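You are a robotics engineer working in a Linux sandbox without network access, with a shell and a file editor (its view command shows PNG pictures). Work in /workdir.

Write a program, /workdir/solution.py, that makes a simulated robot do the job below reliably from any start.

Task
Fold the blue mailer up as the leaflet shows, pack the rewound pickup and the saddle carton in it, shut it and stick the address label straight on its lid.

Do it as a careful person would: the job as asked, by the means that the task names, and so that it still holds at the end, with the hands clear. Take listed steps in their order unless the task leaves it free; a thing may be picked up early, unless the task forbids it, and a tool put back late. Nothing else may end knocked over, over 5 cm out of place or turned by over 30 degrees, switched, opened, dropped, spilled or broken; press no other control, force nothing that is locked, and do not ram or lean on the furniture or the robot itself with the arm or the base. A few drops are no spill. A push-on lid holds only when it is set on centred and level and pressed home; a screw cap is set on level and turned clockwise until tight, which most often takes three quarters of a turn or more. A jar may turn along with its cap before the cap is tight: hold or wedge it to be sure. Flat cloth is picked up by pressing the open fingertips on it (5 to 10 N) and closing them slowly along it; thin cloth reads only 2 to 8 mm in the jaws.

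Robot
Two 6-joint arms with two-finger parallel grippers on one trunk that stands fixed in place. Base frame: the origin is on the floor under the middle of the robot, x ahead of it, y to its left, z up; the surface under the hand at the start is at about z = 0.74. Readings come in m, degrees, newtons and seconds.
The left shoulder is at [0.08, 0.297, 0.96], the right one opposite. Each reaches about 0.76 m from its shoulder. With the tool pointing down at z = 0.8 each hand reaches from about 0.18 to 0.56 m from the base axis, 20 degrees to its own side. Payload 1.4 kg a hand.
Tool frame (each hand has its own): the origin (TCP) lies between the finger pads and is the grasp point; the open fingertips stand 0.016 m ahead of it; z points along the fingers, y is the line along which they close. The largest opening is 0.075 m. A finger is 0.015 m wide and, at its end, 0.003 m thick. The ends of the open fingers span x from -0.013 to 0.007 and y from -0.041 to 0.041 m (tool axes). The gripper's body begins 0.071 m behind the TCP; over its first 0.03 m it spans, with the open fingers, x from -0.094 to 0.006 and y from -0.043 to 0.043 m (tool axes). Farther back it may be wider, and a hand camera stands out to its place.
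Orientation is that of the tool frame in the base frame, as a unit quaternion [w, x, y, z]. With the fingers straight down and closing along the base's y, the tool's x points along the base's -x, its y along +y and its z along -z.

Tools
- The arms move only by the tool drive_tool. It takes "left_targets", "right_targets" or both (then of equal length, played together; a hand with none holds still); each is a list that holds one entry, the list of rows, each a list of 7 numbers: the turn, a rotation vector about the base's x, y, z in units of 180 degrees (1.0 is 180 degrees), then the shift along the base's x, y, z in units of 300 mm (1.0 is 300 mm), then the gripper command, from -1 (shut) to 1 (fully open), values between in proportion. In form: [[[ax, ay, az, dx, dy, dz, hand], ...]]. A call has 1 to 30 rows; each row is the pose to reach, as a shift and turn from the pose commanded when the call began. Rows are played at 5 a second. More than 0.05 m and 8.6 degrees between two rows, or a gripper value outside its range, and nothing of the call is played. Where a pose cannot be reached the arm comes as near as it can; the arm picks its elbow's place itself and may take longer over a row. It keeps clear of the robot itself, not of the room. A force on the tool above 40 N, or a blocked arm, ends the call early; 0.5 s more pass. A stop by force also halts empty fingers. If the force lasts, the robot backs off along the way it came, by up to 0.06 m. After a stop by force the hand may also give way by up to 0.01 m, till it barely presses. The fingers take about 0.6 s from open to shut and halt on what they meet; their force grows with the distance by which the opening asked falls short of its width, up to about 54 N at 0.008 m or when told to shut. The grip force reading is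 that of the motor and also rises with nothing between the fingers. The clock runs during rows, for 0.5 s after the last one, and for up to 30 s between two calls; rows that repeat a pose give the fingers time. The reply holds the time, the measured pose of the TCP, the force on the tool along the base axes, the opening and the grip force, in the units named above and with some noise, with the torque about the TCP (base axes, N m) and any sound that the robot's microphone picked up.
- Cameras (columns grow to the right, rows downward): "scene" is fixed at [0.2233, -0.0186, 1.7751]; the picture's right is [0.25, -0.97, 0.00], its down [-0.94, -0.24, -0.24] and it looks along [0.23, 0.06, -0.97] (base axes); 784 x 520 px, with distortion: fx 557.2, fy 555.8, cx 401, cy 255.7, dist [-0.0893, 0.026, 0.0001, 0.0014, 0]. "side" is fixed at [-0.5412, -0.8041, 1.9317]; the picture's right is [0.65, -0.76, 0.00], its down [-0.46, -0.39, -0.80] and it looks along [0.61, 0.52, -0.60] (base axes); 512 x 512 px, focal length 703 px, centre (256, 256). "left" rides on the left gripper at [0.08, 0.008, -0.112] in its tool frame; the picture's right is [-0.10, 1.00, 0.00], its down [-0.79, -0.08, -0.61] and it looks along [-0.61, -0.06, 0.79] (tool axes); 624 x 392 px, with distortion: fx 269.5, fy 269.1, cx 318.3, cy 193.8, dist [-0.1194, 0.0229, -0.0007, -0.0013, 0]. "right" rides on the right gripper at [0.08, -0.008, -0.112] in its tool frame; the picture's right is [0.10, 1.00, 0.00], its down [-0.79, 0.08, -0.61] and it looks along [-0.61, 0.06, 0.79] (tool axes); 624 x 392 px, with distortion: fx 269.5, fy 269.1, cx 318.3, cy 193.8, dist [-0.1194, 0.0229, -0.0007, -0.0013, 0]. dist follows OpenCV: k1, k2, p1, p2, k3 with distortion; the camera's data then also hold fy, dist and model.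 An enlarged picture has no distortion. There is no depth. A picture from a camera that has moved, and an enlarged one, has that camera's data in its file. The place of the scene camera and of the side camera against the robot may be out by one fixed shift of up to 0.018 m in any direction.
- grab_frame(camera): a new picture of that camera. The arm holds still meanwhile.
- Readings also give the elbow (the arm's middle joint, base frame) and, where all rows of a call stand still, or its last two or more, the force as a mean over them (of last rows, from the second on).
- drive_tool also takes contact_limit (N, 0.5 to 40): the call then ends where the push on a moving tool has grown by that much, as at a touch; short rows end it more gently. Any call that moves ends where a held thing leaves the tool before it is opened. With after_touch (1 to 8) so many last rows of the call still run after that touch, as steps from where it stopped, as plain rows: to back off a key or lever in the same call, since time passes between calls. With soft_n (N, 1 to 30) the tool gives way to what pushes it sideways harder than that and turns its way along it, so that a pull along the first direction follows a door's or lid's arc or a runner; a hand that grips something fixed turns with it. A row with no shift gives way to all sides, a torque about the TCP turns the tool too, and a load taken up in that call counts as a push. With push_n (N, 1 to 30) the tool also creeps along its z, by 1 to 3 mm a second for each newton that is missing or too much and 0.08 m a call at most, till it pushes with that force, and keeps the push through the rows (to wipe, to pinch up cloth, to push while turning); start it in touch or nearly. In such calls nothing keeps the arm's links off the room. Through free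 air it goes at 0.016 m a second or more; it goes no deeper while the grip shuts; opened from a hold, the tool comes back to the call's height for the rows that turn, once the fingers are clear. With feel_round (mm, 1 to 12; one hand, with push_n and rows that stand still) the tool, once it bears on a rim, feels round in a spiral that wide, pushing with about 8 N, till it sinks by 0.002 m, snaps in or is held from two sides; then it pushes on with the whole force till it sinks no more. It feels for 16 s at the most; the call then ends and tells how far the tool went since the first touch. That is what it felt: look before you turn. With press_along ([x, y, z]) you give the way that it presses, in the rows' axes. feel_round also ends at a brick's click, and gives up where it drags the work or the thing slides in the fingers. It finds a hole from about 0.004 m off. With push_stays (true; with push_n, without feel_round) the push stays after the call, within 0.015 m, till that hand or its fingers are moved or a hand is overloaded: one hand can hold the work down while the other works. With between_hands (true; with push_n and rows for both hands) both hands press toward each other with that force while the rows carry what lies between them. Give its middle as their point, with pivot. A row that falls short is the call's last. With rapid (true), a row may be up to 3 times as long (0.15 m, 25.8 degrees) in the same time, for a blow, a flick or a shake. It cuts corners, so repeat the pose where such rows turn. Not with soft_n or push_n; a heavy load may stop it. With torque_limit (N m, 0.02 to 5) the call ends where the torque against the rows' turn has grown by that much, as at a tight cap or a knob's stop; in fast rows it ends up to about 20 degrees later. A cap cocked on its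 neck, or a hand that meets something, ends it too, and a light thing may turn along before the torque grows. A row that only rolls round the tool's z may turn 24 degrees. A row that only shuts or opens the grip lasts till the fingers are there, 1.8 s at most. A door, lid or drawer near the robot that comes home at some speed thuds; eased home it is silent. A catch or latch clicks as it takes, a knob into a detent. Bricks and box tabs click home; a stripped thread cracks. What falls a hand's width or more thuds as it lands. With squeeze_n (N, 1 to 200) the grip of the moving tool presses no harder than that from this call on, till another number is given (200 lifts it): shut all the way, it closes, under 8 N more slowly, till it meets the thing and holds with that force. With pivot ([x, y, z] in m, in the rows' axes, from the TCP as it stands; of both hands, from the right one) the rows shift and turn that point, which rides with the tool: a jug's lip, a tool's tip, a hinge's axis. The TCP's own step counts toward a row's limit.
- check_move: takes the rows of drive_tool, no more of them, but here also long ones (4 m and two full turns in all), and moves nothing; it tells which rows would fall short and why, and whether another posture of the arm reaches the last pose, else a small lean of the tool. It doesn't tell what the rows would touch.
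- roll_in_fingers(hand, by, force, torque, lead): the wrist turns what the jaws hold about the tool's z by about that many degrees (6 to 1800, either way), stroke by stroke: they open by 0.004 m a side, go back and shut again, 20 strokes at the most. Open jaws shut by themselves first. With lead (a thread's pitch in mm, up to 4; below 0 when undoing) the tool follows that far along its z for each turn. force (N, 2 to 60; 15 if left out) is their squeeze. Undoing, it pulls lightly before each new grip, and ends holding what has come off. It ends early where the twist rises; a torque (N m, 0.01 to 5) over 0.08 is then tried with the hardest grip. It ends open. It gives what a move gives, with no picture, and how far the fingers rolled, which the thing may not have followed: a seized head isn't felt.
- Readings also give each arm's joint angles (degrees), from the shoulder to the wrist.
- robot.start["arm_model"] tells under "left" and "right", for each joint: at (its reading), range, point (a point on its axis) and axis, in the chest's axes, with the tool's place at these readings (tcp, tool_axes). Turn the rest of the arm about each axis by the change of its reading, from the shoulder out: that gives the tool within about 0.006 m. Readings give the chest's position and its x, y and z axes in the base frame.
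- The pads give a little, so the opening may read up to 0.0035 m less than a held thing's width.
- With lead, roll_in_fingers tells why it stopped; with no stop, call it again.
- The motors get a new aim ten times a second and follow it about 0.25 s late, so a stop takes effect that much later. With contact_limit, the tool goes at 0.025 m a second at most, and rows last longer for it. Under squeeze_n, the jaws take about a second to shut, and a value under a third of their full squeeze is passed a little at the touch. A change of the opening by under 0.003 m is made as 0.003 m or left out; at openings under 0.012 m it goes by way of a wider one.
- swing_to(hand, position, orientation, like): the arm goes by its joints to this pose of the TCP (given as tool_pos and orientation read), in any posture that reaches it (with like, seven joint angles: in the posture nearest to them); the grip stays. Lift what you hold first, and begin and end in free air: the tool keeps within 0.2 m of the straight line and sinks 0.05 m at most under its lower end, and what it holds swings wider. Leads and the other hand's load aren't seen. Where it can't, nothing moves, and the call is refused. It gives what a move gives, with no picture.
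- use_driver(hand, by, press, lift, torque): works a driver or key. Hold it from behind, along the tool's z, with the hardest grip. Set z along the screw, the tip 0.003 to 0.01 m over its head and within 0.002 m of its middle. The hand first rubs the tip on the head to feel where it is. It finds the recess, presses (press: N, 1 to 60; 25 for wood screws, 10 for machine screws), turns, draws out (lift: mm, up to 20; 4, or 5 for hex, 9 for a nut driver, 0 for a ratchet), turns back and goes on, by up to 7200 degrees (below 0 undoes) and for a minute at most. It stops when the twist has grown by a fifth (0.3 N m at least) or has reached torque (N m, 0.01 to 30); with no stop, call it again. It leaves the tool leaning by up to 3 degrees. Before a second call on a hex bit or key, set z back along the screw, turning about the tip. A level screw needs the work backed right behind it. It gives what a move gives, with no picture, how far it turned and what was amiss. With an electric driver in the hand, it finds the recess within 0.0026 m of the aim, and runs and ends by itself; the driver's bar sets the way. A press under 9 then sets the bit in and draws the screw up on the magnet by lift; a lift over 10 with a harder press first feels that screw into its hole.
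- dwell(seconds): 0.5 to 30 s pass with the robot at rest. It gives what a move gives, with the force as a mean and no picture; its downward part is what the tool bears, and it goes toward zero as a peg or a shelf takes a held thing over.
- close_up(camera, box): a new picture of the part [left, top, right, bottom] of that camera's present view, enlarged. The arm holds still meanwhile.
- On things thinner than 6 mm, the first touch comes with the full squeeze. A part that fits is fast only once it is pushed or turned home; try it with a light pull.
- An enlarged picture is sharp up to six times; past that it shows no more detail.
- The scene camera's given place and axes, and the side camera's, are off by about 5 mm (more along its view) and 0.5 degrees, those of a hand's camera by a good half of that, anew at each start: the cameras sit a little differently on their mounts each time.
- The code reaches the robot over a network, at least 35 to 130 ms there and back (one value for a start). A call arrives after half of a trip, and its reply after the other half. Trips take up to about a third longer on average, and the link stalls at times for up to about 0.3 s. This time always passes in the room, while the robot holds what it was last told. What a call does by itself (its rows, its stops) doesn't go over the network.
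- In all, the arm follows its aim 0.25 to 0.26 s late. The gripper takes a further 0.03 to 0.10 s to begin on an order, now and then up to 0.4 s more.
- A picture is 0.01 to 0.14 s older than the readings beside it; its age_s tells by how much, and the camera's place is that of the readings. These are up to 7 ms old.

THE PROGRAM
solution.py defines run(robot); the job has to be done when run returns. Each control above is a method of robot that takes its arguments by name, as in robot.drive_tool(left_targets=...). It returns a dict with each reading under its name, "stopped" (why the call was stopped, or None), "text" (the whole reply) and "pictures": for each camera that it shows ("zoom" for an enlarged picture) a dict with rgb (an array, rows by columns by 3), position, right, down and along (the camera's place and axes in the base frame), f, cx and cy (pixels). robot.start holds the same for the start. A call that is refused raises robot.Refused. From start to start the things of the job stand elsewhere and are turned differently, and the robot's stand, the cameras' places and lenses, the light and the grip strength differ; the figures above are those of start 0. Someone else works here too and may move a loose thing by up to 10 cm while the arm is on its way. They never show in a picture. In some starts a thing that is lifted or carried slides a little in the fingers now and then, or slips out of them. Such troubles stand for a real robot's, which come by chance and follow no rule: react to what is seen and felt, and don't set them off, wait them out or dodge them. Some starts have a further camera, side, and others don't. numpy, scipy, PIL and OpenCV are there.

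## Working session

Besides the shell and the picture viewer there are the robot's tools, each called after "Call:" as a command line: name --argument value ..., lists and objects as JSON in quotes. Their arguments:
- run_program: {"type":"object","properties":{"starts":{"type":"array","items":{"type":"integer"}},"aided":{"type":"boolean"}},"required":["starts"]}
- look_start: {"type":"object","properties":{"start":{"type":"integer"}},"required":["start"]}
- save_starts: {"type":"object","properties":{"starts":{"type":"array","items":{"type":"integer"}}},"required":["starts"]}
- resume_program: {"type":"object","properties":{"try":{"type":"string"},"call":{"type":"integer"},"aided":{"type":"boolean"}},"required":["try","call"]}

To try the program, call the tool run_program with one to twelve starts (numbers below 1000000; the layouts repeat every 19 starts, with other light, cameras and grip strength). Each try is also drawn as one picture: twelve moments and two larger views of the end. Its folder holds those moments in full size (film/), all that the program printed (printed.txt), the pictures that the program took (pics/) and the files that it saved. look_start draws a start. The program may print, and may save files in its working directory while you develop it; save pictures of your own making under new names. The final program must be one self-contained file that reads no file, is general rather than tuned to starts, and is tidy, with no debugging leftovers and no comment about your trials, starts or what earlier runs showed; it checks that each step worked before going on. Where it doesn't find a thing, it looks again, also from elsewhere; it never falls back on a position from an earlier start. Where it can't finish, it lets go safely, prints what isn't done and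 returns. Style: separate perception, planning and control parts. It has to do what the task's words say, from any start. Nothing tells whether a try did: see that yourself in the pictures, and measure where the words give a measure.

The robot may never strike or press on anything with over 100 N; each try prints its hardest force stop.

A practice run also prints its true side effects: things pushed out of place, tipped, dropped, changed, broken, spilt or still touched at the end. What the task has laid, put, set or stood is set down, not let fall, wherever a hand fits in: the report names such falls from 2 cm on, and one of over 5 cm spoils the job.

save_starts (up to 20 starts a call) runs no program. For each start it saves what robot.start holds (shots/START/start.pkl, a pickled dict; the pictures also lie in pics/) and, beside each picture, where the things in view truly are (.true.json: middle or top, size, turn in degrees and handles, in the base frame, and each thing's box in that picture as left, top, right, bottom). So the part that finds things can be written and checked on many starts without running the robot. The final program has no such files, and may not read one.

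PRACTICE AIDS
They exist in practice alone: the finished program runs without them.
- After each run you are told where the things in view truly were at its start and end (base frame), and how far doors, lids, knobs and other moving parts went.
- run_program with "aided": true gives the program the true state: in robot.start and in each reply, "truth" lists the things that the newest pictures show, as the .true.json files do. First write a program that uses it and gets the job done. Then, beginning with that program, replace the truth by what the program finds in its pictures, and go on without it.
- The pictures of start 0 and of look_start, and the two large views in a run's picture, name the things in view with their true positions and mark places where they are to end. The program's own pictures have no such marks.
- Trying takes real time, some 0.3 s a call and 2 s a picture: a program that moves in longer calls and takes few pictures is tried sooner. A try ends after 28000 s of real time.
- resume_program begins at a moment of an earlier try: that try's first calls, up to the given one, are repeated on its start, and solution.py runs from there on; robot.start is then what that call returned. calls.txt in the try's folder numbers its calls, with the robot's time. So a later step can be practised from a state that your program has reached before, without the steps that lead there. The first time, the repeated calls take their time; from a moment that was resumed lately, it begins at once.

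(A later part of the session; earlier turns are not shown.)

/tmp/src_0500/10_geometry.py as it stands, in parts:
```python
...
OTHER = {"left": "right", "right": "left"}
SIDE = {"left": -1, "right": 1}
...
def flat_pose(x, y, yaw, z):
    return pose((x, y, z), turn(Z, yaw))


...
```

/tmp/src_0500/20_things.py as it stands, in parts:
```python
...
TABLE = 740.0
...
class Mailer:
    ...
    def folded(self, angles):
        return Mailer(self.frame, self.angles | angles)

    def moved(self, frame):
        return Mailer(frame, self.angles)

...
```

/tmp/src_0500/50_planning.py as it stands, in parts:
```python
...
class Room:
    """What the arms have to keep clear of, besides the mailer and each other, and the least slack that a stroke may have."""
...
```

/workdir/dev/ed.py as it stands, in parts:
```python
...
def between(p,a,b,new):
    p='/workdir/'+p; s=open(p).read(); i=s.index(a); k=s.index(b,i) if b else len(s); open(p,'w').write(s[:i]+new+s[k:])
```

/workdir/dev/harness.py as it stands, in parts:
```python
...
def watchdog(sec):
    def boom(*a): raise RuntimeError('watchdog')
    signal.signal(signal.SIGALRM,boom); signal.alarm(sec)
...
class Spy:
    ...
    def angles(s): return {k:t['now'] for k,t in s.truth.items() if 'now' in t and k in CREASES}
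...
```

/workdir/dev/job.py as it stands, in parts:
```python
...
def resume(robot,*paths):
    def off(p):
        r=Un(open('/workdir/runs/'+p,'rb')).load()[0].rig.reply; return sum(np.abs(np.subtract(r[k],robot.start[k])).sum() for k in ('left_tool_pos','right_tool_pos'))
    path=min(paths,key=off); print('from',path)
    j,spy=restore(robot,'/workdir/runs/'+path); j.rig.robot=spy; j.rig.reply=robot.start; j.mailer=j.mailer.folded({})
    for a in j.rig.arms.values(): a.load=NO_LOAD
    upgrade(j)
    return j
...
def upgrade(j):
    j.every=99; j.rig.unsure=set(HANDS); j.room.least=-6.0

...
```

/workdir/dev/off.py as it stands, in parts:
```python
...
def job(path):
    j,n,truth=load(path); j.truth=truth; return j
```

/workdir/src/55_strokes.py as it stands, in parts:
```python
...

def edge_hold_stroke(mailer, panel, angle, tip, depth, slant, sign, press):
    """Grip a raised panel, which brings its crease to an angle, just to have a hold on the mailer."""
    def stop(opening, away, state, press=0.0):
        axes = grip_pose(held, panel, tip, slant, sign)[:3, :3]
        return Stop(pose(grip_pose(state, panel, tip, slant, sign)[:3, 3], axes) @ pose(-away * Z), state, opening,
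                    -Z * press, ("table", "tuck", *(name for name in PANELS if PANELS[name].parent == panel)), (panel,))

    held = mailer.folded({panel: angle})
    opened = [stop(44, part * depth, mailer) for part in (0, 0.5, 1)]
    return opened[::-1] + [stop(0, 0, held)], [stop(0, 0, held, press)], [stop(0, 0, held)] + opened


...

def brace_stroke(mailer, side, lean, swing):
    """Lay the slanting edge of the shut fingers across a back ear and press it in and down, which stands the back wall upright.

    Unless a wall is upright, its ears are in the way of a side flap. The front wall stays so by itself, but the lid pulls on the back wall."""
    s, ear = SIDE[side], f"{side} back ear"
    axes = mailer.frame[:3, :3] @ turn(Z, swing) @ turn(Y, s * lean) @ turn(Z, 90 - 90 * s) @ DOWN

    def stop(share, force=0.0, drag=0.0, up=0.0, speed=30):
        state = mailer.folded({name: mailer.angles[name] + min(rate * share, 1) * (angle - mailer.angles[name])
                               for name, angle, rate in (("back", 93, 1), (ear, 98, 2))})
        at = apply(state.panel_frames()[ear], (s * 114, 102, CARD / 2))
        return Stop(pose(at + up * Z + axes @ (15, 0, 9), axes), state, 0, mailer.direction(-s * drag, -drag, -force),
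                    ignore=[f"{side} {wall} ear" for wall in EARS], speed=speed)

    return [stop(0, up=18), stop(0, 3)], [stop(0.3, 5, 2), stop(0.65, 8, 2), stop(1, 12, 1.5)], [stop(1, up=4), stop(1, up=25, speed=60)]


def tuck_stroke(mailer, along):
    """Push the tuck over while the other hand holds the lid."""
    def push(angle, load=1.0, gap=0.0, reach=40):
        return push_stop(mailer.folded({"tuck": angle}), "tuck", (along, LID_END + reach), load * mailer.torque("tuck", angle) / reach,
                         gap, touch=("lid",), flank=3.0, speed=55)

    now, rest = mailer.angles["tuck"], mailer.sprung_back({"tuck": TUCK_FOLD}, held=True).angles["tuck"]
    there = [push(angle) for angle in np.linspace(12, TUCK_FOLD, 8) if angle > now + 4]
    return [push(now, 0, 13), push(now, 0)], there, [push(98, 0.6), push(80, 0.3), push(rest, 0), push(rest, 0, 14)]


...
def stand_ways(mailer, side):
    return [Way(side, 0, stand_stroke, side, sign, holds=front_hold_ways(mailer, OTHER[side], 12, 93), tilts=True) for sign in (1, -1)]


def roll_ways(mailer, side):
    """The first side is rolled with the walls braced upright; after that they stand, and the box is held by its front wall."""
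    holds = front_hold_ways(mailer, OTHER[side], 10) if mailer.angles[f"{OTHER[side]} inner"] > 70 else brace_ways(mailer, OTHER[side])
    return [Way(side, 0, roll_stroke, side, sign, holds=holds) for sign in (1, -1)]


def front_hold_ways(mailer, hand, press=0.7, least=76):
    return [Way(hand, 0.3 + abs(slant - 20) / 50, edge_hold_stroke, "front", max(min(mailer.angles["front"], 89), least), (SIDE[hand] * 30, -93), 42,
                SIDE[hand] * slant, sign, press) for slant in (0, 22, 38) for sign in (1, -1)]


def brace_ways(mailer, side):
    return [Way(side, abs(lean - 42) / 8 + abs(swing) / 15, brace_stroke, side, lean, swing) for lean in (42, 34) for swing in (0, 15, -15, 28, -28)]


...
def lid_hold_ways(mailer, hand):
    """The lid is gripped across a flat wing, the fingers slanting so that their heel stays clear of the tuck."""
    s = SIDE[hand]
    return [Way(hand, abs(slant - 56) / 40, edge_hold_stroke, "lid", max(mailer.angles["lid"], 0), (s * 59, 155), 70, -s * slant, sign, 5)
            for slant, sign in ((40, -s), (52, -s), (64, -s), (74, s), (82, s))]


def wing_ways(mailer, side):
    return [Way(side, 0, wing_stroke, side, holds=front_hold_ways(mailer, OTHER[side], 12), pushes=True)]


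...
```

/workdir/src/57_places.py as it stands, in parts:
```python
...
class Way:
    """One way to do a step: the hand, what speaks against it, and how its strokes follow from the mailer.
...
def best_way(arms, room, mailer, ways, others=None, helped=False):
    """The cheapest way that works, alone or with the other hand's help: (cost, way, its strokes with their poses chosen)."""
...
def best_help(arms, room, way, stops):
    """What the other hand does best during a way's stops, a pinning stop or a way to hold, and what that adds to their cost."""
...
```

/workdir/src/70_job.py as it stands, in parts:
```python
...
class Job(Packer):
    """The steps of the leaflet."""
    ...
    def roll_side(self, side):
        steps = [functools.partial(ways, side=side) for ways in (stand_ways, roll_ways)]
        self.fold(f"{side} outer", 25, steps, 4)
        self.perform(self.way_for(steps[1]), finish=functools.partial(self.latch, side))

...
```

Call:
resume_program --try "099_start25" --call 192 --aided true

```text
start 25: the program ran to its end; ended at 752 s after 93 calls; force stops 0; side effects: ret box right front ear is still touched; ret box right back ear is still touched; picture: runs/103_start25/film.png
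truly, at the start (base frame, m): blue mailer middle [0.386, -0.112, 0.741], turned -69.0 degrees; rewound pickup middle [0.363, 0.195, 0.748], turned -5.0 degrees; blue mailer inside top [0.39, -0.11, 0.743], turned -69.0 degrees; saddle carton middle [0.483, 0.137, 0.748], turned -30.0 degrees; address label middle [0.448, -0.36, 0.815], turned -127.0 degrees; blue mailer left inner wall middle [0.323, 0.053, 0.741], turned to -0.0 degrees (shut 90.0, open 0.0); blue mailer left wall top middle [0.334, 0.023, 0.741], turned to -0.0 degrees (shut 90.0, open 0.0); blue mailer left outer wall middle [0.346, -0.007, 0.741], turned to -0.0 degrees (shut 90.0, open 0.0); blue mailer left back ear middle [0.423, 0.012, 0.741], turned to 0.0 degrees (shut 90.0, open 0.0); blue mailer left front ear middle [0.276, -0.045, 0.741], turned to -0.0 degrees (shut 90.0, open 0.0); blue mailer front wall middle [0.311, -0.141, 0.741], turned to 0.0 degrees (shut 90.0, open 0.0); blue mailer right front ear middle [0.349, -0.236, 0.741], turned to -0.0 degrees (shut 90.0, open 0.0); blue mailer left lid wing middle [0.502, 0.032, 0.741], turned to 0.0 degrees (shut 90.0, open 0.0); blue mailer right outer wall middle [0.426, -0.217, 0.741], turned to -0.0 degrees (shut 90.0, open 0.0); blue mailer back wall middle [0.462, -0.083, 0.741], turned to -0.0 degrees (shut 90.0, open 0.0); blue mailer right wall top middle [0.438, -0.247, 0.741], turned to -0.0 degrees (shut 90.0, open 0.0)
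truly, at the end (base frame, m): blue mailer middle [0.385, -0.08, 0.741], turned -69.0 degrees; rewound pickup middle [0.497, 0.231, 0.748], turned -89.0 degrees; blue mailer inside top [0.389, -0.079, 0.743], turned -69.0 degrees; saddle carton middle [0.579, 0.231, 0.748], turned 0.0 degrees; address label middle [0.448, -0.36, 0.815], turned -127.0 degrees; blue mailer left wall top middle [0.356, -0.005, 0.801], turned to 65.9 degrees (shut 90.0, open 0.0); blue mailer right back ear middle [0.439, -0.14, 0.768], turned to 101.7 degrees (shut 90.0, open 0.0); blue mailer right front ear middle [0.382, -0.166, 0.772], turned to 92.6 degrees (shut 90.0, open 0.0); blue mailer left inner wall middle [0.363, -0.022, 0.778], turned to 82.7 degrees (shut 90.0, open 0.0); blue mailer left lid wing middle [0.398, 0.024, 0.85], turned to -0.6 degrees (shut 90.0, open 0.0); blue mailer left outer wall middle [0.355, -0.002, 0.771], turned to 89.4 degrees (shut 90.0, open 0.0); blue mailer left front ear middle [0.325, -0.017, 0.772], turned to 89.3 degrees (shut 90.0, open 0.0); blue mailer right outer wall middle [0.426, -0.185, 0.742], turned to 0.5 degrees (shut 90.0, open 0.0); blue mailer left back ear middle [0.383, 0.005, 0.768], turned to 89.4 degrees (shut 90.0, open 0.0); blue mailer right lid wing middle [0.465, -0.15, 0.85], turned to 0.0 degrees (shut 90.0, open 0.0); blue mailer back wall middle [0.433, -0.062, 0.771], turned to 91.6 degrees (shut 90.0, open 0.0)
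truly, parts that move: blue mailer left inner wall turns from 90 (shut) to 0 (open) degrees: -0 at the start, -0 to 112.6 on the way, 82.7 at the end; blue mailer left wall top turns from 90 (shut) to 0 (open) degrees: -0 at the start, -0 to 69.5 on the way, 65.9 at the end; blue mailer left outer wall turns from 90 (shut) to 0 (open) degrees: -0 at the start, -0 to 90.5 on the way, 89.4 at the end; blue mailer left back ear turns from 90 (shut) to 0 (open) degrees: 0 at the start, 0 to 98.7 on the way, 89.4 at the end; blue mailer left front ear turns from 90 (shut) to 0 (open) degrees: -0 at the start, -0 to 90.1 on the way, 89.3 at the end; blue mailer front wall turns from 90 (shut) to 0 (open) degrees: 0 at the start, 0 to 92.7 on the way, 81.6 at the end; blue mailer right front ear turns from 90 (shut) to 0 (open) degrees: -0 at the start, -0 to 92.6 on the way, 92.6 at the end; blue mailer left lid wing turns from 90 (shut) to 0 (open) degrees: 0 at the start, -4.6 to 0.1 on the way, -0.6 at the end
] F[-4,-1,2] o42.8 M[1,-1]y-1t0 li=66/32 lt=69/90 lo=90/90
[256] 7/9 l[-69,1,27] e[0,1,-2] F[3,0,0] o31.0 M[2,-2]y-1t0 li=84/55 lt=70/90 lo=90/90
[257] 8/9 l[-72,0,26] e[3,0,-2] F[3,0,2] o20.3 M[2,-2]y-1t0 li=96/75 lt=69/90 lo=90/90
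[258] 9/9 l[-77,0,26] e[2,0,-2] F[1,-1,-3] o9.7 M[2,-2]y0t0 li=110/90 lt=69/90 lo=90/90
[259] latch l[-77,0,26] e[2,0,-2] F[0,0,1] o8.4 M[2,-2]y0t0 li=111/90 lt=69/90
[260] latch l[-75,0,28] e[4,0,0] F[3,-1,-1] o15.1 M[2,-2]y0t0 li=104/90 lt=67/90
[261] latch l[-77,0,28] e[2,0,-1] F[1,0,0] o8.7 M[3,-2]y0t0 li=112/90 lt=68/90
[262] latch l[-78,-1,26] e[2,-1,2] F[0,0,11] o8.7 M[3,-2]y0t0 li=112/90 lt=68/90
[263] latch l[-78,-2,26] e[1,-2,3] F[-1,0,17] o8.7 M[3,-2]y0t0 li=112/90 lt=68/90
[264] latch l[-79,-3,25] e[1,-3,4] F[-3,-1,22] o8.7 M[3,-2]y0t0 li=112/90 lt=68/90
[265] latch l[-83,-4,20] e[-3,-4,2] F[0,-1,26] o8.7 M[3,-2]y0t0 li=112/90 lt=68/90
[266] latch l[-75,1,28] e[5,1,-1] F[3,1,-3] o14.9 M[3,-2]y0t0 li=105/90 lt=67/90
[267] latch l[-77,1,27] e[2,1,-1] F[0,-1,0] o8.9 M[2,-2]y0t0 li=112/90 lt=68/90
[268] latch l[-75,1,29] e[4,1,1] F[-1,-1,-1] o14.9 M[2,-2]y0t0 li=104/90 lt=67/90
[269] latch l[-78,1,29] e[2,1,1] F[0,0,0] o8.5 M[2,-2]y0t0 li=112/90 lt=68/90
[270] latch l[-78,0,27] e[2,0,3] F[2,1,12] o8.5 M[2,-2]y0t0 li=113/90 lt=67/90
[271] latch l[-79,-1,26] e[1,-1,4] F[-2,-1,17] o8.5 M[2,-2]y0t0 li=112/90 lt=68/90
[272] latch l[-80,-2,25] e[0,-2,5] F[-1,1,23] o8.5 M[2,-2]y0t0 li=112/90 lt=68/90
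[273] latch l[-83,-3,21] e[-4,-3,3] F[0,-1,28] o8.5 M[2,-2]y0t0 li=112/90 lt=68/90
[274] latch l[-75,0,28] e[5,0,0] F[-1,0,0] o14.9 M[2,-2]y0t0 li=105/90 lt=67/90
[275] latch l[-77,1,28] e[2,1,0] F[0,0,0] o8.9 M[2,-2]y0t0 li=112/90 lt=68/90
[276] latch l[-77,0,28] e[3,0,0] F[-1,0,0] o15.0 M[2,-2]y0t0 li=108/90 lt=67/90
[277] latch l[-77,0,28] e[2,0,0] F[-2,-1,0] o8.5 M[1,-3]y0t0 li=112/90 lt=68/90
[278] latch l[-78,-1,27] e[1,-1,3] F[3,0,11] o8.5 M[1,-3]y0t0 li=112/90 lt=68/90
[279] latch l[-79,-1,26] e[1,-1,4] F[0,0,16] o8.5 M[1,-3]y0t0 li=112/90 lt=68/90
[280] latch l[-79,-2,25] e[0,-2,5] F[-2,0,22] o8.5 M[1,-3]y0t0 li=112/90 lt=68/90
[281] latch l[-83,-3,21] e[-3,-3,3] F[1,-1,28] o8.5 M[1,-3]y0t0 li=112/90 lt=68/90
[282] latch l[-76,1,26] e[3,1,-3] F[2,1,-2] o14.7 M[1,-3]y0t0 li=107/90 lt=67/90
[283] 1/2 l[-76,0,29] e[4,0,3] F[0,1,1] o39.8 M[1,-3]y0t0 lt=66/90
[284] 2/2 l[-81,-1,84] e[-2,-1,-5] F[-1,1,-1] o39.8 M[1,-3]y0t0 li=83/58 lt=66/50 lo=89/54
[285] seen l d[3,-3,2]y-0 front=82 back=90 lo=89 lt=69?8 li=78?8!83
CK 285 285
```

```bash
cd /workdir; head -62 runs/103*/printed.txt | cut -c1-200
```

```text
from 099_start25/ck_fold_ears.pkl
cost 1.9
WAY right edge_hold_stroke['front',93,(30,-93),42,22,-1,12] (347,-66,-91) 22@7c-1
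[196] seen r d[2,-1,0]y-0 front=81 back=71
[197] 1/4 r[45,-55,84] e[-1,2,3] F[-1,0,2] o43.5 M[-1,0]y0t0 
[198] 2/4 r[39,-56,64] e[1,1,2] F[0,0,1] o43.5 M[-1,0]y0t0 
[199] 3/4 r[29,-57,45] e[-1,1,3] F[1,0,1] o43.5 M[-1,0]y0t0 
[200] 4/4 r[29,-50,44] e[-1,-1,2] F[0,-2,0] o2.4 M[-1,-1]y-1t0 front=93/93
[201] 1/1 r[30,-51,43] e[0,-1,1] F[0,-1,13] o2.4 M[-1,-1]y-1t0 
WAY left stand_stroke['left',-1] (346,-68,-91) 57@-168c-82 59@-168c-81 61@-168c-81 61@-168c-81
[204] seen l d[-2,0,-2]y0 front=92 back=70
[206] 1/2 l[-225,-1,22] e[0,-1,-1] F[0,-2,1] o0.0 M[4,1]y-1t7 lo=0/18 ro=5/0
[207] 2/2 l[-190,1,19] e[-1,1,1] F[-1,0,1] o0.0 M[4,1]y-1t7 lo=0/18 ro=5/0
[209] 1/8 l[-177,1,49] e[-1,1,-1] F[-1,2,-1] o0.0 M[4,1]y-1t0 li=9/2 lt=10/12 lo=19/24
[210] 2/8 l[-156,1,76] e[2,1,1] F[-1,2,-2] o0.0 M[4,1]y-1t0 li=8/2 lt=9/10 lo=39/42
[211] 3/8 l[-126,-1,97] e[1,-1,1] F[-1,0,-2] o0.0 M[4,1]y-1t0 li=7/2 lt=8/10 lo=59/62
[212] 4/8 l[-95,-3,105] e[0,-3,0] F[-1,1,-1] o0.0 M[4,1]y-1t0 lt=8/10 lo=77/80
[213] 5/8 l[-59,-3,104] e[2,-3,2] F[-3,-1,2] o0.0 M[4,1]y-1t0 li=13/2 lt=15/25 lo=90/92
[214] 6/8 l[-43,-4,90] e[2,-4,1] F[-1,2,1] o0.0 M[4,1]y-1t0 li=13/2 lt=44/50 lo=90/92
[215] 7/8 l[-35,-1,75] e[1,-1,2] F[-1,-1,3] o0.0 M[4,1]y-1t0 li=18/2 lt=61/72 lo=90/92
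[216] 8/8 l[-35,-1,61] e[0,-1,4] F[-1,-1,4] o0.0 M[4,1]y-1t0 li=33/2 lt=64/90 lo=90/92
[218] 1/3 l[-44,2,83] e[2,2,1] F[1,1,-1] o0.0 M[4,1]y-1t0 li=23/2 lt=52/66 lo=85/86
[219] 2/3 l[-78,-1,94] e[0,-1,-2] F[0,-2,-1] o0.0 M[4,1]y-1t0 li=20/2 lt=45/52 lo=65/70
[220] 3/3 l[-132,-1,93] e[1,-1,0] F[1,1,-1] o0.0 M[4,1]y-1t0 li=16/2 lt=36/42 lo=51/50
[221] seen l d[5,3,3]y-0 front=92 back=70 lo=48 lt=46!36 li=2!16
CK 221 221
cost inf
l ['left', -1] 13 10=turn
WAY left strokes[] (349,-71,-91)->(380,-80,-70) 22@-178c180 22@-170c-173 22@-163c-166 22@-156c-159
[225] seen l d[-3,0,-1]y-0 front=85 back=72 lo=50 lt=49!36 li=3!16
[226] 1/4 l[-44,-54,80] e[1,1,-2] F[2,1,0] o44.1 M[1,0]y-0t0 li=16/3 lt=36/49
[227] 2/4 l[-38,-54,65] e[0,1,3] F[0,0,1] o44.1 M[1,0]y-0t0 li=16/3 lt=36/49
[228] 3/4 l[-29,-54,46] e[1,1,3] F[0,1,1] o44.1 M[1,0]y-0t0 li=16/3 lt=36/49
[229] 4/4 l[-30,-53,44] e[0,-1,1] F[-1,0,1] o2.4 M[1,-2]y-0t0 li=16/3 lt=36/49
[230] 1/4 l[-30,-53,44] e[0,-1,1] F[-1,0,1] o2.4 M[1,-2]y-0t0 li=16/3 lt=36/49
[231] 2/4 l[-16,-42,46] e[3,3,3] F[1,1,1] o2.4 M[4,4]y-0t1 li=16/3 lt=36/49
[232] 3/4 l[-5,-34,46] e[3,3,3] F[-2,-1,1] o2.4 M[5,3]y-0t1 li=16/3 lt=36/49
[233] 4/4 l[6,-24,47] e[4,4,4] F[-2,-1,1] o2.4 M[6,4]y-0t2 li=16/3 lt=36/49
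[234] 1/4 l[-29,-52,45] e[1,1,3] F[0,0,-1] o2.4 M[1,2]y-0t1 li=16/3 lt=36/49
[235] 2/4 l[-30,-54,44] e[0,1,1] F[0,2,1] o44.4 M[1,2]y-0t0 li=16/3 lt=36/49 front=84/85
[236] 3/4 l[-38,-56,59] e[0,-1,-3] F[-1,0,0] o44.4 M[1,2]y-0t0 li=16/3 lt=36/49 front=84/85
[237] 4/4 l[-44,-56,79] e[2,0,-2] F[2,1,1] o44.4 M[1,2]y-0t0 li=16/3 lt=36/49 front=84/85
[238] seen l d[0,4,0]y0 front=85 back=72 lo=49 lt=50!36 li=3!16
CK 238 238
WAY right brace_stroke['right',42,-28] (383,-79,-70) 42@-28c152
[240] seen r d[-2,-3,-1]y-1 front=86 back=70 lo=49 lt=50!36 li=3!16
[241] 1/2 r[67,45,81] e[2,1,-1] F[1,1,-1] o0.0 M[1,1]y0t0 li=16/3 lt=36/50
[242] 2/2 r[67,40,59] e[2,-5,-5] F[0,-2,2] o0.0 M[1,1]y0t1 li=16/3 lt=36/50
[243] 1/3 r[57,19,47] e[-6,-18,-14] F[1,1,2] o0.0 M[1,1]y0t0 li=16/3 lt=36/50 back=93/77
[244] 2/3 r[55,17,44] e[-5,-14,-13] F[1,3,6] o0.0 M[1,1]y0t0 li=16/3 lt=36/50 back=93/85
[245] 3/3 r[57,12,41] e[-3,-11,-13] F[1,2,9] o0.0 M[1,1]y0t0 li=16/3 lt=36/50 back=93/93
WAY left roll_stroke['left',-1] (380,-78,-70) 61@168c-99 61@-145c-64 43@-108c-77 40@-90c-90
[247] seen l d[4,4,-1]y1 front=84 back=92 lo=49 lt=49!36 li=3!16
[248] 1/2 l[-137,1,72] e[-1,1,2] F[0,1,1] o21.7 M[-1,-1]y-1t0 li=16/3 lt=36/49
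[249] 2/2 l[-125,-1,68] e[-2,-1,1] F[-2,0,2] o21.7 M[-1,-1]y-1t0 li=16/3 lt=36/49
[250] 1/9 l[-97,-1,69] e[-1,-1,1] F[-1,0,0] o30.9 M[-1,-1]y-1t0 li=17/3 lt=38/55 lo=70/68
[251] 2/9 l[-77,0,60] e[-4,0,0] F[-7,-2,5] o38.5 M[0,-1]y-1t0 li=23/3 lt=44/68 lo=87/84 lw=-5/1
[252] 3/9 l[-74,2,56] e[-1,2,2] F[-5,1,3] o38.5 M[0,-1]y-1t0 li=27/3 lt=55/80 lo=89/90
[253] 4/9 l[-67,2,50] e[0,2,-1] F[-3,0,2] o42.1 M[1,-1]y-1t0 li=34/3 lt=67/90 lo=90/90
[254] 5/9 l[-61,0,45] e[1,0,1] F[-7,-1,2] o46.6 M[1,-1]y-1t0 li=46/14 lt=69/90 lo=90/90
[255] 6/9 l[-61,0,35] e[1,0,0] F[-4,-1,2] o42.8 M[1,-1]y-1t0 li=66/32 lt=69/90 lo=90/90
[256] 7/9 l[-69,1,27] e[0,1,-2] F[3,0,0] o31.0 M[2,-2]y-1t0 li=84/55 lt=70/90 lo=90/90
```

View /workdir/runs/103_start25/film.png

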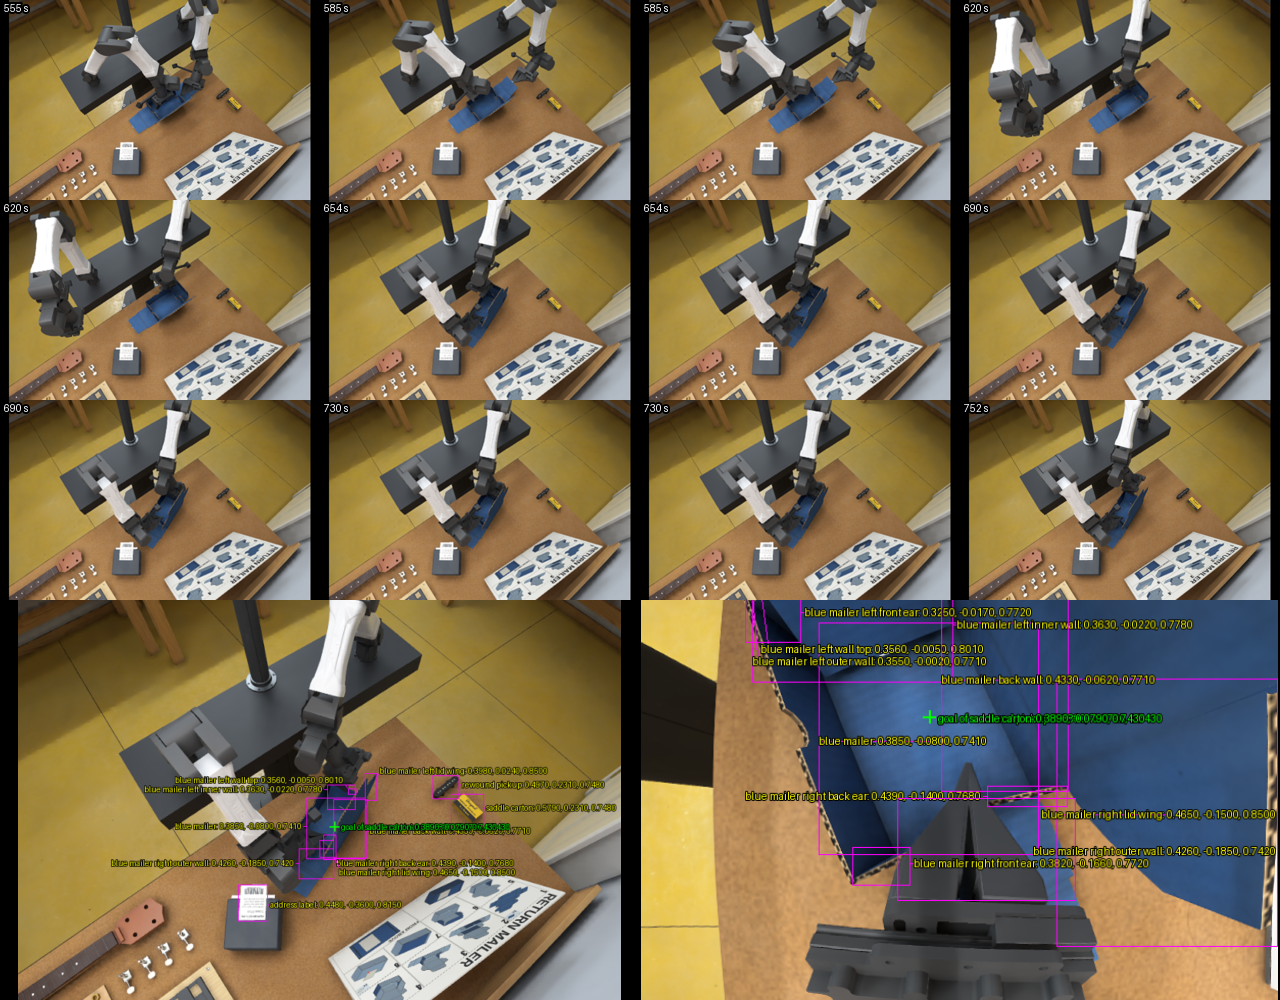

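```bash
cd /workdir; python3 - <<'EOF'
import sys; sys.path.insert(0,'dev'); from ed import *
p='src/55_strokes.py'
between(p,'def brace_stroke(','def tuck_stroke(','''def lid_hold_stroke(mailer, side, slant, sign, back):
    """Grip the lid across a flat wing, the fingers slanting so that their heel stays clear of the tuck; turn the back wall by it to an angle."""
    holds = [edge_hold_stroke(mailer.folded({"back": angle}), "lid", max(mailer.angles["lid"], 0), (SIDE[side] * 59, 155), 70, slant, sign, 5)
             for angle in np.linspace(mailer.angles["back"], back, 2 + int(abs(back - mailer.angles["back"]) / 12))]
    return holds[0][0], [there for _, (there,), _ in holds[1:]], holds[-1][2]


''')
between(p,'def roll_ways(','def front_hold_ways(','''def roll_ways(mailer, side):
    """Unless a wall is upright, its ears are in the way. The front wall stays so by itself, the back wall only once a side is latched."""
    hand = OTHER[side]
    holds = front_hold_ways(mailer, hand, 10) if mailer.angles[f"{hand} inner"] > 70 else lid_hold_ways(hand, 88)
    return [Way(side, 0, roll_stroke, side, sign, holds=holds) for sign in (1, -1)]


''')
between(p,'def brace_ways(','def wing_ways(','''def lid_hold_ways(hand, back):
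    s = SIDE[hand]
    return [Way(hand, abs(slant - 56) / 40, lid_hold_stroke, hand, -s * slant, sign, back) for slant, sign in ((40, -s), (52, -s), (64, -s), (74, s), (82, s))]


def tuck_ways(mailer):
    return [Way(hand, along / 60, tuck_stroke, SIDE[hand] * along, holds=lid_hold_ways(OTHER[hand], mailer.angles["back"]), pushes=True)
            for hand in HANDS for along in (-10, 10, 35)]


''')
sub(p,'OTHER[side], 12, 93)','OTHER[side], 12, 92)')
EOF
cat > dev/r.py <<'EOF'
def run(robot):
    watchdog(600)
    j=resume(robot,'099_start25/ck_fold_ears.pkl','099_start30/ck_fold_ears.pkl','099_start35/ck_fold_ears.pkl')
    Job.play_=Job.play
    Job.play=lambda s,hand,stops,hold=1:(setattr(s,'every',1 if len(stops)>8 else 99),Job.play_(s,hand,stops,hold),setattr(s,'every',1))[1]
    sh=Job.show
    Job.show=lambda s,tag,*a:sh(s,tag+' {front:.1f}/{back:.1f}/{lid:.0f}'.format(**s.rig.robot.angles()),*a)
    for side in HANDS:
        j.roll_side(side)
        if f'{side} inner' not in j.fast: break
    import sys; print('x'*3000)
EOF
sed -i "s/    import sys; print('x'\*3000)//" dev/r.py; dev/mk.sh dev/r.py
```

```text
06:06:46
```

Call:
resume_program --try "099_start25" --call 192 --aided true

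```text
start 25: the program crashed; ended at 613 s after 25 calls; force stops 0; side effects: none; picture: runs/104_start25/film.png
truly, at the start (base frame, m): blue mailer middle [0.386, -0.112, 0.741], turned -69.0 degrees; rewound pickup middle [0.363, 0.195, 0.748], turned -5.0 degrees; blue mailer inside top [0.39, -0.11, 0.743], turned -69.0 degrees; saddle carton middle [0.483, 0.137, 0.748], turned -30.0 degrees; address label middle [0.448, -0.36, 0.815], turned -127.0 degrees; blue mailer left inner wall middle [0.323, 0.053, 0.741], turned to -0.0 degrees (shut 90.0, open 0.0); blue mailer left wall top middle [0.334, 0.023, 0.741], turned to -0.0 degrees (shut 90.0, open 0.0); blue mailer left outer wall middle [0.346, -0.007, 0.741], turned to -0.0 degrees (shut 90.0, open 0.0); blue mailer left back ear middle [0.423, 0.012, 0.741], turned to 0.0 degrees (shut 90.0, open 0.0); blue mailer left front ear middle [0.276, -0.045, 0.741], turned to -0.0 degrees (shut 90.0, open 0.0); blue mailer front wall middle [0.311, -0.141, 0.741], turned to 0.0 degrees (shut 90.0, open 0.0); blue mailer right front ear middle [0.349, -0.236, 0.741], turned to -0.0 degrees (shut 90.0, open 0.0); blue mailer left lid wing middle [0.502, 0.032, 0.741], turned to 0.0 degrees (shut 90.0, open 0.0); blue mailer right outer wall middle [0.426, -0.217, 0.741], turned to -0.0 degrees (shut 90.0, open 0.0); blue mailer back wall middle [0.462, -0.083, 0.741], turned to -0.0 degrees (shut 90.0, open 0.0); blue mailer right wall top middle [0.438, -0.247, 0.741], turned to -0.0 degrees (shut 90.0, open 0.0)
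truly, at the end (base frame, m): blue mailer middle [0.409, -0.059, 0.741], turned -89.0 degrees; rewound pickup middle [0.497, 0.231, 0.748], turned -89.0 degrees; blue mailer inside top [0.413, -0.059, 0.743], turned -89.0 degrees; saddle carton middle [0.579, 0.231, 0.748], turned 0.0 degrees; address label middle [0.448, -0.36, 0.815], turned -127.0 degrees; blue mailer left front ear middle [0.377, 0.021, 0.771], turned to 88.6 degrees (shut 90.0, open 0.0); blue mailer front wall middle [0.355, -0.06, 0.77], turned to 84.3 degrees (shut 90.0, open 0.0); blue mailer left inner wall middle [0.408, 0.054, 0.82], turned to 20.0 degrees (shut 90.0, open 0.0); blue mailer left wall top middle [0.408, 0.061, 0.79], turned to 34.7 degrees (shut 90.0, open 0.0); blue mailer left outer wall middle [0.408, 0.043, 0.764], turned to 50.6 degrees (shut 90.0, open 0.0); blue mailer left back ear middle [0.448, 0.022, 0.775], turned to 87.1 degrees (shut 90.0, open 0.0); blue mailer right front ear middle [0.378, -0.139, 0.771], turned to 90.4 degrees (shut 90.0, open 0.0); blue mailer back wall middle [0.47, -0.058, 0.769], turned to 71.1 degrees (shut 90.0, open 0.0); blue mailer left lid wing middle [0.495, 0.035, 0.844], turned to 0.1 degrees (shut 90.0, open 0.0); blue mailer lid middle [0.496, -0.058, 0.844], turned to 0.1 degrees (shut 90.0, open 0.0); blue mailer right back ear middle [0.449, -0.139, 0.775], turned to 89.0 degrees (shut 90.0, open 0.0)
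truly, parts that move: blue mailer left inner wall turns from 90 (shut) to 0 (open) degrees: -0 at the start, -0 to 39.2 on the way, 20 at the end; blue mailer left wall top turns from 90 (shut) to 0 (open) degrees: -0 at the start, -0 to 63.2 on the way, 34.7 at the end; blue mailer left outer wall turns from 90 (shut) to 0 (open) degrees: -0 at the start, -0 to 90.4 on the way, 50.6 at the end; blue mailer left back ear turns from 90 (shut) to 0 (open) degrees: 0 at the start, 0 to 98.2 on the way, 87.1 at the end; blue mailer left front ear turns from 90 (shut) to 0 (open) degrees: -0 at the start, -0 to 90.1 on the way, 88.6 at the end; blue mailer front wall turns from 90 (shut) to 0 (open) degrees: 0 at the start, 0 to 91.9 on the way, 84.3 at the end; blue mailer right front ear turns from 90 (shut) to 0 (open) degrees: -0 at the start, -0 to 90.5 on the way, 90.4 at the end; blue mailer left lid wing turns from 90 (shut) to 0 (open) degrees: 0 at the start, 0 to 0.1 on the way, 0.1 at the end
4] e[1,-2,2] F[-1,-1,12] o2.4 M[-2,-2]y-1t0 
WAY left stand_stroke['left',-1] (346,-68,-91) 57@-168c-82 59@-168c-81 61@-168c-81 61@-168c-81
[201] seen l d[-3,0,-2]y0 front=92 back=70
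[203] 2/2 91.4/71.5/0 l[-190,1,20] e[-1,1,2] F[-1,0,0] o0.0 M[3,-1]y-0t7 lo=0/18 ro=6/0
[206] 8/8 91.8/71.6/0 l[-36,-2,58] e[-2,-2,1] F[-1,-1,3] o0.0 M[2,0]y-0t0 li=39/2 lt=63/90 lo=90/92
[208] 3/3 91.8/71.6/0 l[-132,0,91] e[0,0,-3] F[0,-4,0] o0.0 M[2,0]y-0t0 li=20/2 lt=35/42 lo=51/50
[209] seen l d[5,2,4]y0 front=92 back=69 lo=47 lt=48!35 li=2!20
CK 209 209
cost inf
l ['left', -1] 13 10=turn
WAY left strokes[] (347,-70,-91)->(400,-60,-90) 22@-178c180 22@-177c-180 22@-177c-179
[213] seen l d[-3,-1,-1]y-0 front=85 back=71 lo=49 lt=52!35 li=3!20
[214] 4/4 88.4/71.2/0 l[-29,-52,46] e[1,0,3] F[-1,-1,1] o2.4 M[2,0]y0t0 li=20/3 lt=35/52
[215] 3/3 87.3/71.2/0 l[-35,6,45] e[1,6,2] F[-1,-2,0] o2.4 M[3,5]y1t0 li=20/3 lt=35/52
[216] 4/4 84.3/71.1/0 l[-46,-57,79] e[0,-1,-3] F[0,1,-1] o43.8 M[3,6]y1t0 li=20/3 lt=35/52 front=84/85
[217] seen l d[1,8,0]y1 front=85 back=71 lo=48 lt=53!35 li=3!20
CK 217 217
r ['right', -52, -1, 88] 10 0=j3:-2
Traceback (most recent call last):
  File "solution.py", line 2924, in run
    j.roll_side(side)
    ~~~~~~~~~~~^^^^^^
  File "solution.py", line 2549, in roll_side
    self.perform(self.way_for(steps[1]), finish=functools.partial(self.latch, side))
    ~~~~~~~~~~~~^^^^^^^^^^^^^^^^^^^^^^^^^^^^^^^^^^^^^^^^^^^^^^^^^^^^^^^^^^^^^^^^^^^^
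  File "solution.py", line 2814, in perform
    Final.perform(s,way,*a,**k); checkpoint(s,s.rig,str(s.rig.robot.n))
    ~~~~~~~~~~~~~^^^^^^^^^^^^^^
  File "solution.py", line 2372, in perform
    self.help_with(way)
    ~~~~~~~~~~~~~~^^^^^
  File "solution.py", line 2272, in help_with
    self.pin(hand, help_) if way.spots else self.hold(help_)
                                            ~~~~~~~~~^^^^^^^
  File "solution.py", line 2282, in hold
    self.approach(way.hand, sum(self.choose([way])[1], []))
                                ~~~~~~~~~~~^^^^^^^
  File "solution.py", line 2763, in choose
    try: way,st=Final.choose(s,ways,others)
                ~~~~~~~~~~~~^^^^^^^^^^^^^^^
  File "solution.py", line 2292, in choose
    raise Setback("no way to reach the card")
<run_path>.Setback: no way to reach the card
```

```bash
cd /workdir; python3 - <<'EOF'
import sys; sys.path.insert(0,'dev'); from ed import *
p='src/55_strokes.py'
sub(p,'def edge_hold_stroke(mailer, panel, angle, tip, depth, slant, sign, press):\n    """Grip a raised panel, which brings its crease to an angle, just to have a hold on the mailer."""',
      'def edge_hold_stroke(mailer, panel, angles, tip, depth, slant, sign, press):\n    """Grip a raised panel, which brings some creases to these angles, just to have a hold on the mailer."""')
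sub(p,'held = mailer.folded({panel: angle})','held = mailer.folded(angles)')
between(p,'def lid_hold_stroke(','def tuck_stroke(','''def lid_hold_stroke(mailer, side, slant, sign, first, last):
    """Grip the lid across a flat wing, the fingers slanting so that their heel stays clear of the tuck, and turn the back wall by it."""
    def hold(back, gripped):
        angles = {"back": gripped, "lid": max(mailer.angles["lid"], 0)}
        return edge_hold_stroke(mailer.folded({"back": back}), "lid", angles, (SIDE[side] * 59, 155), 70, slant, sign, 5)

    gripped = min(first + 15, last)
    return hold(first, gripped)[0], hold(gripped, gripped)[1] + hold(last, last)[1], hold(last, last)[2]


''')
sub(p,'lid_hold_ways(hand, 88)','lid_hold_ways(mailer, hand, 88)')
sub(p,'''def lid_hold_ways(hand, back):
    s = SIDE[hand]
    return [Way(hand, abs(slant - 56) / 40, lid_hold_stroke, hand, -s * slant, sign, back) for slant, sign in ((40, -s), (52, -s), (64, -s), (74, s), (82, s))]''',
'''def lid_hold_ways(mailer, hand, back):
    s = SIDE[hand]
    return [Way(hand, abs(slant - 56) / 40, lid_hold_stroke, hand, -s * slant, sign, mailer.angles["back"], back)
            for slant, sign in ((40, -s), (52, -s), (64, -s), (74, s), (82, s))]''')
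sub(p,'lid_hold_ways(OTHER[hand], mailer.angles["back"])','lid_hold_ways(mailer, OTHER[hand], mailer.angles["back"])')
sub(p,'"front", max(min(mailer.angles["front"], 89), least), (SIDE[hand] * 30, -93), 42,\n                SIDE[hand] * slant,','"front", {"front": max(min(mailer.angles["front"], 89), least)},\n                (SIDE[hand] * 30, -93), 42, SIDE[hand] * slant,')
EOF
dev/mk.sh dev/r.py; cat dev/off.py; cat > /tmp/t1.py <<'EOF'
import sys; sys.path.insert(0,'/workdir/dev'); from off import *
j=job('104_start25/ck_209.pkl'); upgrade(j); arms=j.rig.arms; room=Room(); 
t=time.time()
side=sys.argv[1]
for back in (60,):
  for yaw in (-110,-100,-90,-80,-70):
    print('yaw',yaw,'x=300..420; rows y')
    for y in (-140,-100,-60,-20,20,60,100):
        row=[]
        for x in (320,350,380,410):
            m=j.mailer.moved(flat_pose(x,y,yaw,TABLE)).folded({'back':back,'front':84})
            if side=='right': m=m.folded({'left outer':0,'left top':0,'left inner':0,'right outer':50,'right top':35,'right inner':17})
            c,w,st=best_way(arms,room,m,roll_ways(m,side))
            h=best_help(arms,room,w,sum(st,[]))[0] if w else np.inf
            row.append(f'{c:4.1f}+{h:4.1f}')
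        print(f'{y:5d}',*row,sep='  ')
print(time.time()-t)
EOF
timeout 550 python3 /tmp/t1.py left
```

```text
06:08:26
# offline use: from off import *
import os,glob
_src=''.join(open(f).read() for f in sorted(glob.glob('/workdir/src/*.py'))+['/workdir/dev/harness.py','/workdir/dev/job.py'])
exec(compile(_src,'all','exec'),globals())
def load(path):
    o=Un(open('/workdir/runs/'+path,'rb')).load()
    return o
def job(path):
    j,n,truth=load(path); j.truth=truth; return j
yaw -110 x=300..420; rows y
 -140   inf+ inf   2.8+ 3.7   2.7+ 3.7   2.7+ 3.7
 -100   inf+ inf   2.8+ 4.6   2.7+ 4.9   2.7+ 5.2
  -60   inf+ inf   2.8+ 6.6   2.7+ 5.2   2.7+ 5.1
  -20   inf+ inf   2.8+ inf   2.7+ 4.7   2.7+ 4.3
   20   inf+ inf   2.8+ inf   2.7+ 4.4   2.7+ 4.0
   60   inf+ inf   3.0+ inf   2.8+ 4.2   2.7+ 4.0
  100   inf+ inf   3.9+ inf   2.9+ 4.1   2.7+ 4.0
yaw -100 x=300..420; rows y
 -140   inf+ inf   3.3+ 3.7   2.7+ 3.7   2.7+ 3.8
 -100   inf+ inf   5.4+ 3.7   2.8+ 3.7   2.7+ 3.7
  -60   inf+ inf   inf+ inf   2.8+ 4.1   2.7+ 4.1
  -20   inf+ inf   inf+ inf   2.8+ 5.6   2.7+ 5.7
   20   inf+ inf   inf+ inf   2.8+ 4.6   2.7+ 4.7
   60   inf+ inf   inf+ inf   2.8+ 4.1   2.7+ 4.1
  100   inf+ inf   inf+ inf   2.9+ 4.0   2.7+ 4.0
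yaw -90 x=300..420; rows y
 -140   inf+ inf   inf+ inf   2.8+ inf   2.7+ inf
 -100   inf+ inf   inf+ inf   2.8+ 4.0   2.7+ inf
  -60   inf+ inf   inf+ inf   2.9+ 3.7   2.7+ 4.0
  -20   inf+ inf   inf+ inf   3.2+ 3.7   2.7+ 3.7
   20   inf+ inf   inf+ inf   3.6+ 5.1   2.8+ 4.7
   60   inf+ inf   inf+ inf   4.1+ 5.2   2.9+ 5.4
  100   inf+ inf   inf+ inf   6.3+ 4.5   2.9+ 4.6
yaw -80 x=300..420; rows y
 -140   inf+ inf   inf+ inf   2.8+ inf   2.7+ inf
 -100   inf+ inf   inf+ inf   3.1+ inf   2.8+ inf
  -60   inf+ inf   inf+ inf   3.8+ inf   2.9+ inf
  -20   inf+ inf   inf+ inf   5.4+ inf   3.4+ inf
   20   inf+ inf   inf+ inf   inf+ inf   3.9+ inf
   60   inf+ inf   inf+ inf   inf+ inf   4.2+ inf
  100   inf+ inf   inf+ inf   inf+ inf   4.1+ inf
yaw -70 x=300..420; rows y
 -140   inf+ inf   inf+ inf   2.9+ inf   2.8+ inf
 -100   inf+ inf   inf+ inf   3.5+ inf   2.9+ inf
  -60   inf+ inf   inf+ inf   5.7+ inf   3.4+ inf
  -20   inf+ inf   inf+ inf   inf+ inf   5.0+ inf
   20   inf+ inf   inf+ inf   inf+ inf   inf+ inf
   60   inf+ inf   inf+ inf   inf+ inf   inf+ inf
  100   inf+ inf   inf+ inf   inf+ inf   inf+ inf
7.930570602416992
```

Call:
resume_program --try "099_start25" --call 192 --aided true

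```text
start 25: the program ran to its end; ended at 789 s after 105 calls; force stops 0; side effects: ret box front is still touched; picture: runs/105_start25/film.png
truly, at the start (base frame, m): blue mailer middle [0.386, -0.112, 0.741], turned -69.0 degrees; rewound pickup middle [0.363, 0.195, 0.748], turned -5.0 degrees; blue mailer inside top [0.39, -0.11, 0.743], turned -69.0 degrees; saddle carton middle [0.483, 0.137, 0.748], turned -30.0 degrees; address label middle [0.448, -0.36, 0.815], turned -127.0 degrees; blue mailer left inner wall middle [0.323, 0.053, 0.741], turned to -0.0 degrees (shut 90.0, open 0.0); blue mailer left wall top middle [0.334, 0.023, 0.741], turned to -0.0 degrees (shut 90.0, open 0.0); blue mailer left outer wall middle [0.346, -0.007, 0.741], turned to -0.0 degrees (shut 90.0, open 0.0); blue mailer left back ear middle [0.423, 0.012, 0.741], turned to 0.0 degrees (shut 90.0, open 0.0); blue mailer left front ear middle [0.276, -0.045, 0.741], turned to -0.0 degrees (shut 90.0, open 0.0); blue mailer front wall middle [0.311, -0.141, 0.741], turned to 0.0 degrees (shut 90.0, open 0.0); blue mailer right front ear middle [0.349, -0.236, 0.741], turned to -0.0 degrees (shut 90.0, open 0.0); blue mailer left lid wing middle [0.502, 0.032, 0.741], turned to 0.0 degrees (shut 90.0, open 0.0); blue mailer right outer wall middle [0.426, -0.217, 0.741], turned to -0.0 degrees (shut 90.0, open 0.0); blue mailer back wall middle [0.462, -0.083, 0.741], turned to -0.0 degrees (shut 90.0, open 0.0); blue mailer right wall top middle [0.438, -0.247, 0.741], turned to -0.0 degrees (shut 90.0, open 0.0)
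truly, at the end (base frame, m): blue mailer middle [0.403, 0.082, 0.742], turned -89.0 degrees; rewound pickup middle [0.497, 0.231, 0.748], turned -89.0 degrees; blue mailer inside top [0.407, 0.083, 0.743], turned -89.0 degrees; saddle carton middle [0.579, 0.231, 0.748], turned 0.0 degrees; address label middle [0.448, -0.36, 0.815], turned -127.0 degrees; blue mailer right wall top middle [0.405, 0.002, 0.8], turned to 79.8 degrees (shut 90.0, open 0.0); blue mailer front wall middle [0.351, 0.081, 0.77], turned to 89.0 degrees (shut 90.0, open 0.0); blue mailer left front ear middle [0.372, 0.162, 0.77], turned to 89.4 degrees (shut 90.0, open 0.0); blue mailer left wall top middle [0.401, 0.163, 0.8], turned to 79.3 degrees (shut 90.0, open 0.0); blue mailer left inner wall middle [0.401, 0.159, 0.773], turned to 99.9 degrees (shut 90.0, open 0.0); blue mailer right inner wall middle [0.405, 0.006, 0.773], turned to 99.4 degrees (shut 90.0, open 0.0); blue mailer right lid wing middle [0.457, -0.009, 0.85], turned to 0.2 degrees (shut 90.0, open 0.0); blue mailer right outer wall middle [0.405, -0.001, 0.771], turned to 89.6 degrees (shut 90.0, open 0.0); blue mailer left outer wall middle [0.401, 0.166, 0.771], turned to 89.6 degrees (shut 90.0, open 0.0); blue mailer right front ear middle [0.375, 0.002, 0.77], turned to 89.4 degrees (shut 90.0, open 0.0); blue mailer right back ear middle [0.434, 0.003, 0.77], turned to 89.4 degrees (shut 90.0, open 0.0)
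truly, parts that move: blue mailer left inner wall turns from 90 (shut) to 0 (open) degrees: -0 at the start, -0 to 111.4 on the way, 99.9 at the end; blue mailer left wall top turns from 90 (shut) to 0 (open) degrees: -0 at the start, -0 to 92.7 on the way, 79.3 at the end; blue mailer left outer wall turns from 90 (shut) to 0 (open) degrees: -0 at the start, -0 to 90.5 on the way, 89.6 at the end; blue mailer left back ear turns from 90 (shut) to 0 (open) degrees: 0 at the start, 0 to 98.2 on the way, 89.4 at the end; blue mailer left front ear turns from 90 (shut) to 0 (open) degrees: -0 at the start, -0 to 90.6 on the way, 89.4 at the end; blue mailer front wall turns from 90 (shut) to 0 (open) degrees: 0 at the start, 0 to 91.6 on the way, 89 at the end; blue mailer right front ear turns from 90 (shut) to 0 (open) degrees: -0 at the start, -0 to 90.5 on the way, 89.4 at the end; blue mailer left lid wing turns from 90 (shut) to 0 (open) degrees: 0 at the start, 0 to 0.1 on the way, 0 at the end
0,0] F[-1,1,-2] o0.0 M[0,0]y1t0 ro=51/50 rt=52/42
[269] seen r d[1,0,1]y-0 front=92 back=87 ro=48 rt=52
CK 269 269
cost 2.4
WAY left edge_hold_stroke['front',(-30,-93),42,-38,1,10] (400,82,-90) 38@-179c179
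[272] seen l d[1,2,-3]y1 front=92 back=87 ro=48 rt=54
[273] 4/4 90.7/88.4/1 l[-31,-52,43] e[-1,1,0] F[0,1,3] o2.5 M[-1,1]y-0t1 
[274] 1/1 90.5/88.4/1 l[-32,-52,41] e[-2,0,-2] F[-1,-1,11] o2.5 M[0,0]y-0t1 
WAY right roll_stroke['right',1] (402,81,-90) 62@-23c-107 61@-35c-116 49@-58c-114 40@-90c-90
[276] seen r d[-2,-2,5]y-0 front=91 back=87 ro=47 rt=54
[277] 2/2 90.4/88.4/1 r[125,-1,68] e[1,-1,2] F[1,-1,2] o19.6 M[1,1]y-0t1 
[278] 1/9 89.5/88.4/1 r[98,-1,70] e[0,-1,1] F[2,-1,1] o31.2 M[1,1]y-0t0 ro=73/68
[279] 2/9 89.0/88.4/1 r[79,0,56] e[5,0,-4] F[3,-2,-2] o38.2 M[1,1]y-0t0 ro=90/84 rt=61/68
[280] 3/9 89.0/88.4/1 r[77,1,51] e[4,1,-4] F[3,-1,3] o38.2 M[1,1]y-0t0 ro=90/90 rt=78/80
[281] 4/9 89.0/88.4/1 r[70,-2,45] e[3,-2,-6] F[2,2,1] o45.1 M[1,1]y-0t0 ro=90/90 rt=92/90
[282] 5/9 89.1/88.4/1 r[66,-3,39] e[4,-3,-5] F[1,3,1] o46.8 M[1,1]y-0t0 ro=90/90 rt=100/90 ri=14/14
[283] 6/9 89.1/88.6/1 r[67,-2,32] e[5,-2,-2] F[3,-2,2] o42.9 M[1,1]y-0t0 ro=90/90 rt=100/90 ri=31/32
[284] 7/9 89.1/88.6/1 r[76,0,29] e[7,0,-1] F[-2,1,2] o29.4 M[0,1]y-0t0 ro=90/90 rt=99/90 ri=49/55
[285] 8/9 89.1/88.6/1 r[79,1,29] e[5,1,0] F[0,-1,-1] o21.0 M[0,2]y-0t0 ro=90/90 rt=92/90 ri=68/75
  !![286] stopped in row 2 (right hand): the held thing left the tool; the commanded pose is now the measured one ['stopped in row 2 (right hand): the held thing left the tool; the commanded pose is now the measured one']
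[288] 9/9 88.7/88.6/1 r[84,-1,29] e[5,-1,1] F[1,0,0] o9.7 M[1,2]y-0t0 ro=90/90 rt=76/90 ri=104/90
[289] latch 88.8/88.6/1 r[84,-1,29] e[5,-1,0] F[1,-1,1] o8.7 M[1,2]y-0t0 rt=76/90 ri=104/90
[290] latch 88.8/88.6/1 r[82,1,29] e[3,1,1] F[0,-1,1] o15.0 M[1,2]y-0t0 rt=78/90 ri=101/90
[291] latch 88.7/88.6/1 r[84,0,29] e[4,0,1] F[1,0,1] o8.9 M[1,2]y-0t0 rt=79/90 ri=101/90
[292] latch 88.7/88.6/1 r[83,-2,27] e[4,-2,2] F[1,-1,13] o8.9 M[1,2]y-0t0 rt=79/90 ri=101/90
[293] latch 88.7/88.6/1 r[84,-2,25] e[5,-2,3] F[2,-2,17] o8.9 M[1,2]y-0t0 rt=79/90 ri=101/90
  !![294] None ['heard: click']
[294] latch 88.7/88.6/1 r[85,-4,23] e[5,-4,3] F[3,-3,26] o8.9 M[1,2]y-0t0 rt=80/90 ri=101/90
[295] latch 88.9/88.6/1 r[82,1,28] e[2,1,0] F[2,-1,0] o15.0 M[1,2]y-0t0 rt=80/90 ri=99/90
[296] 2/2 89.0/88.6/1 r[81,0,84] e[2,0,-4] F[0,-1,-1] o40.0 M[1,2]y-0t0 
[297] seen r d[5,1,-2]y1 front=90 back=87
CK 297 297
```

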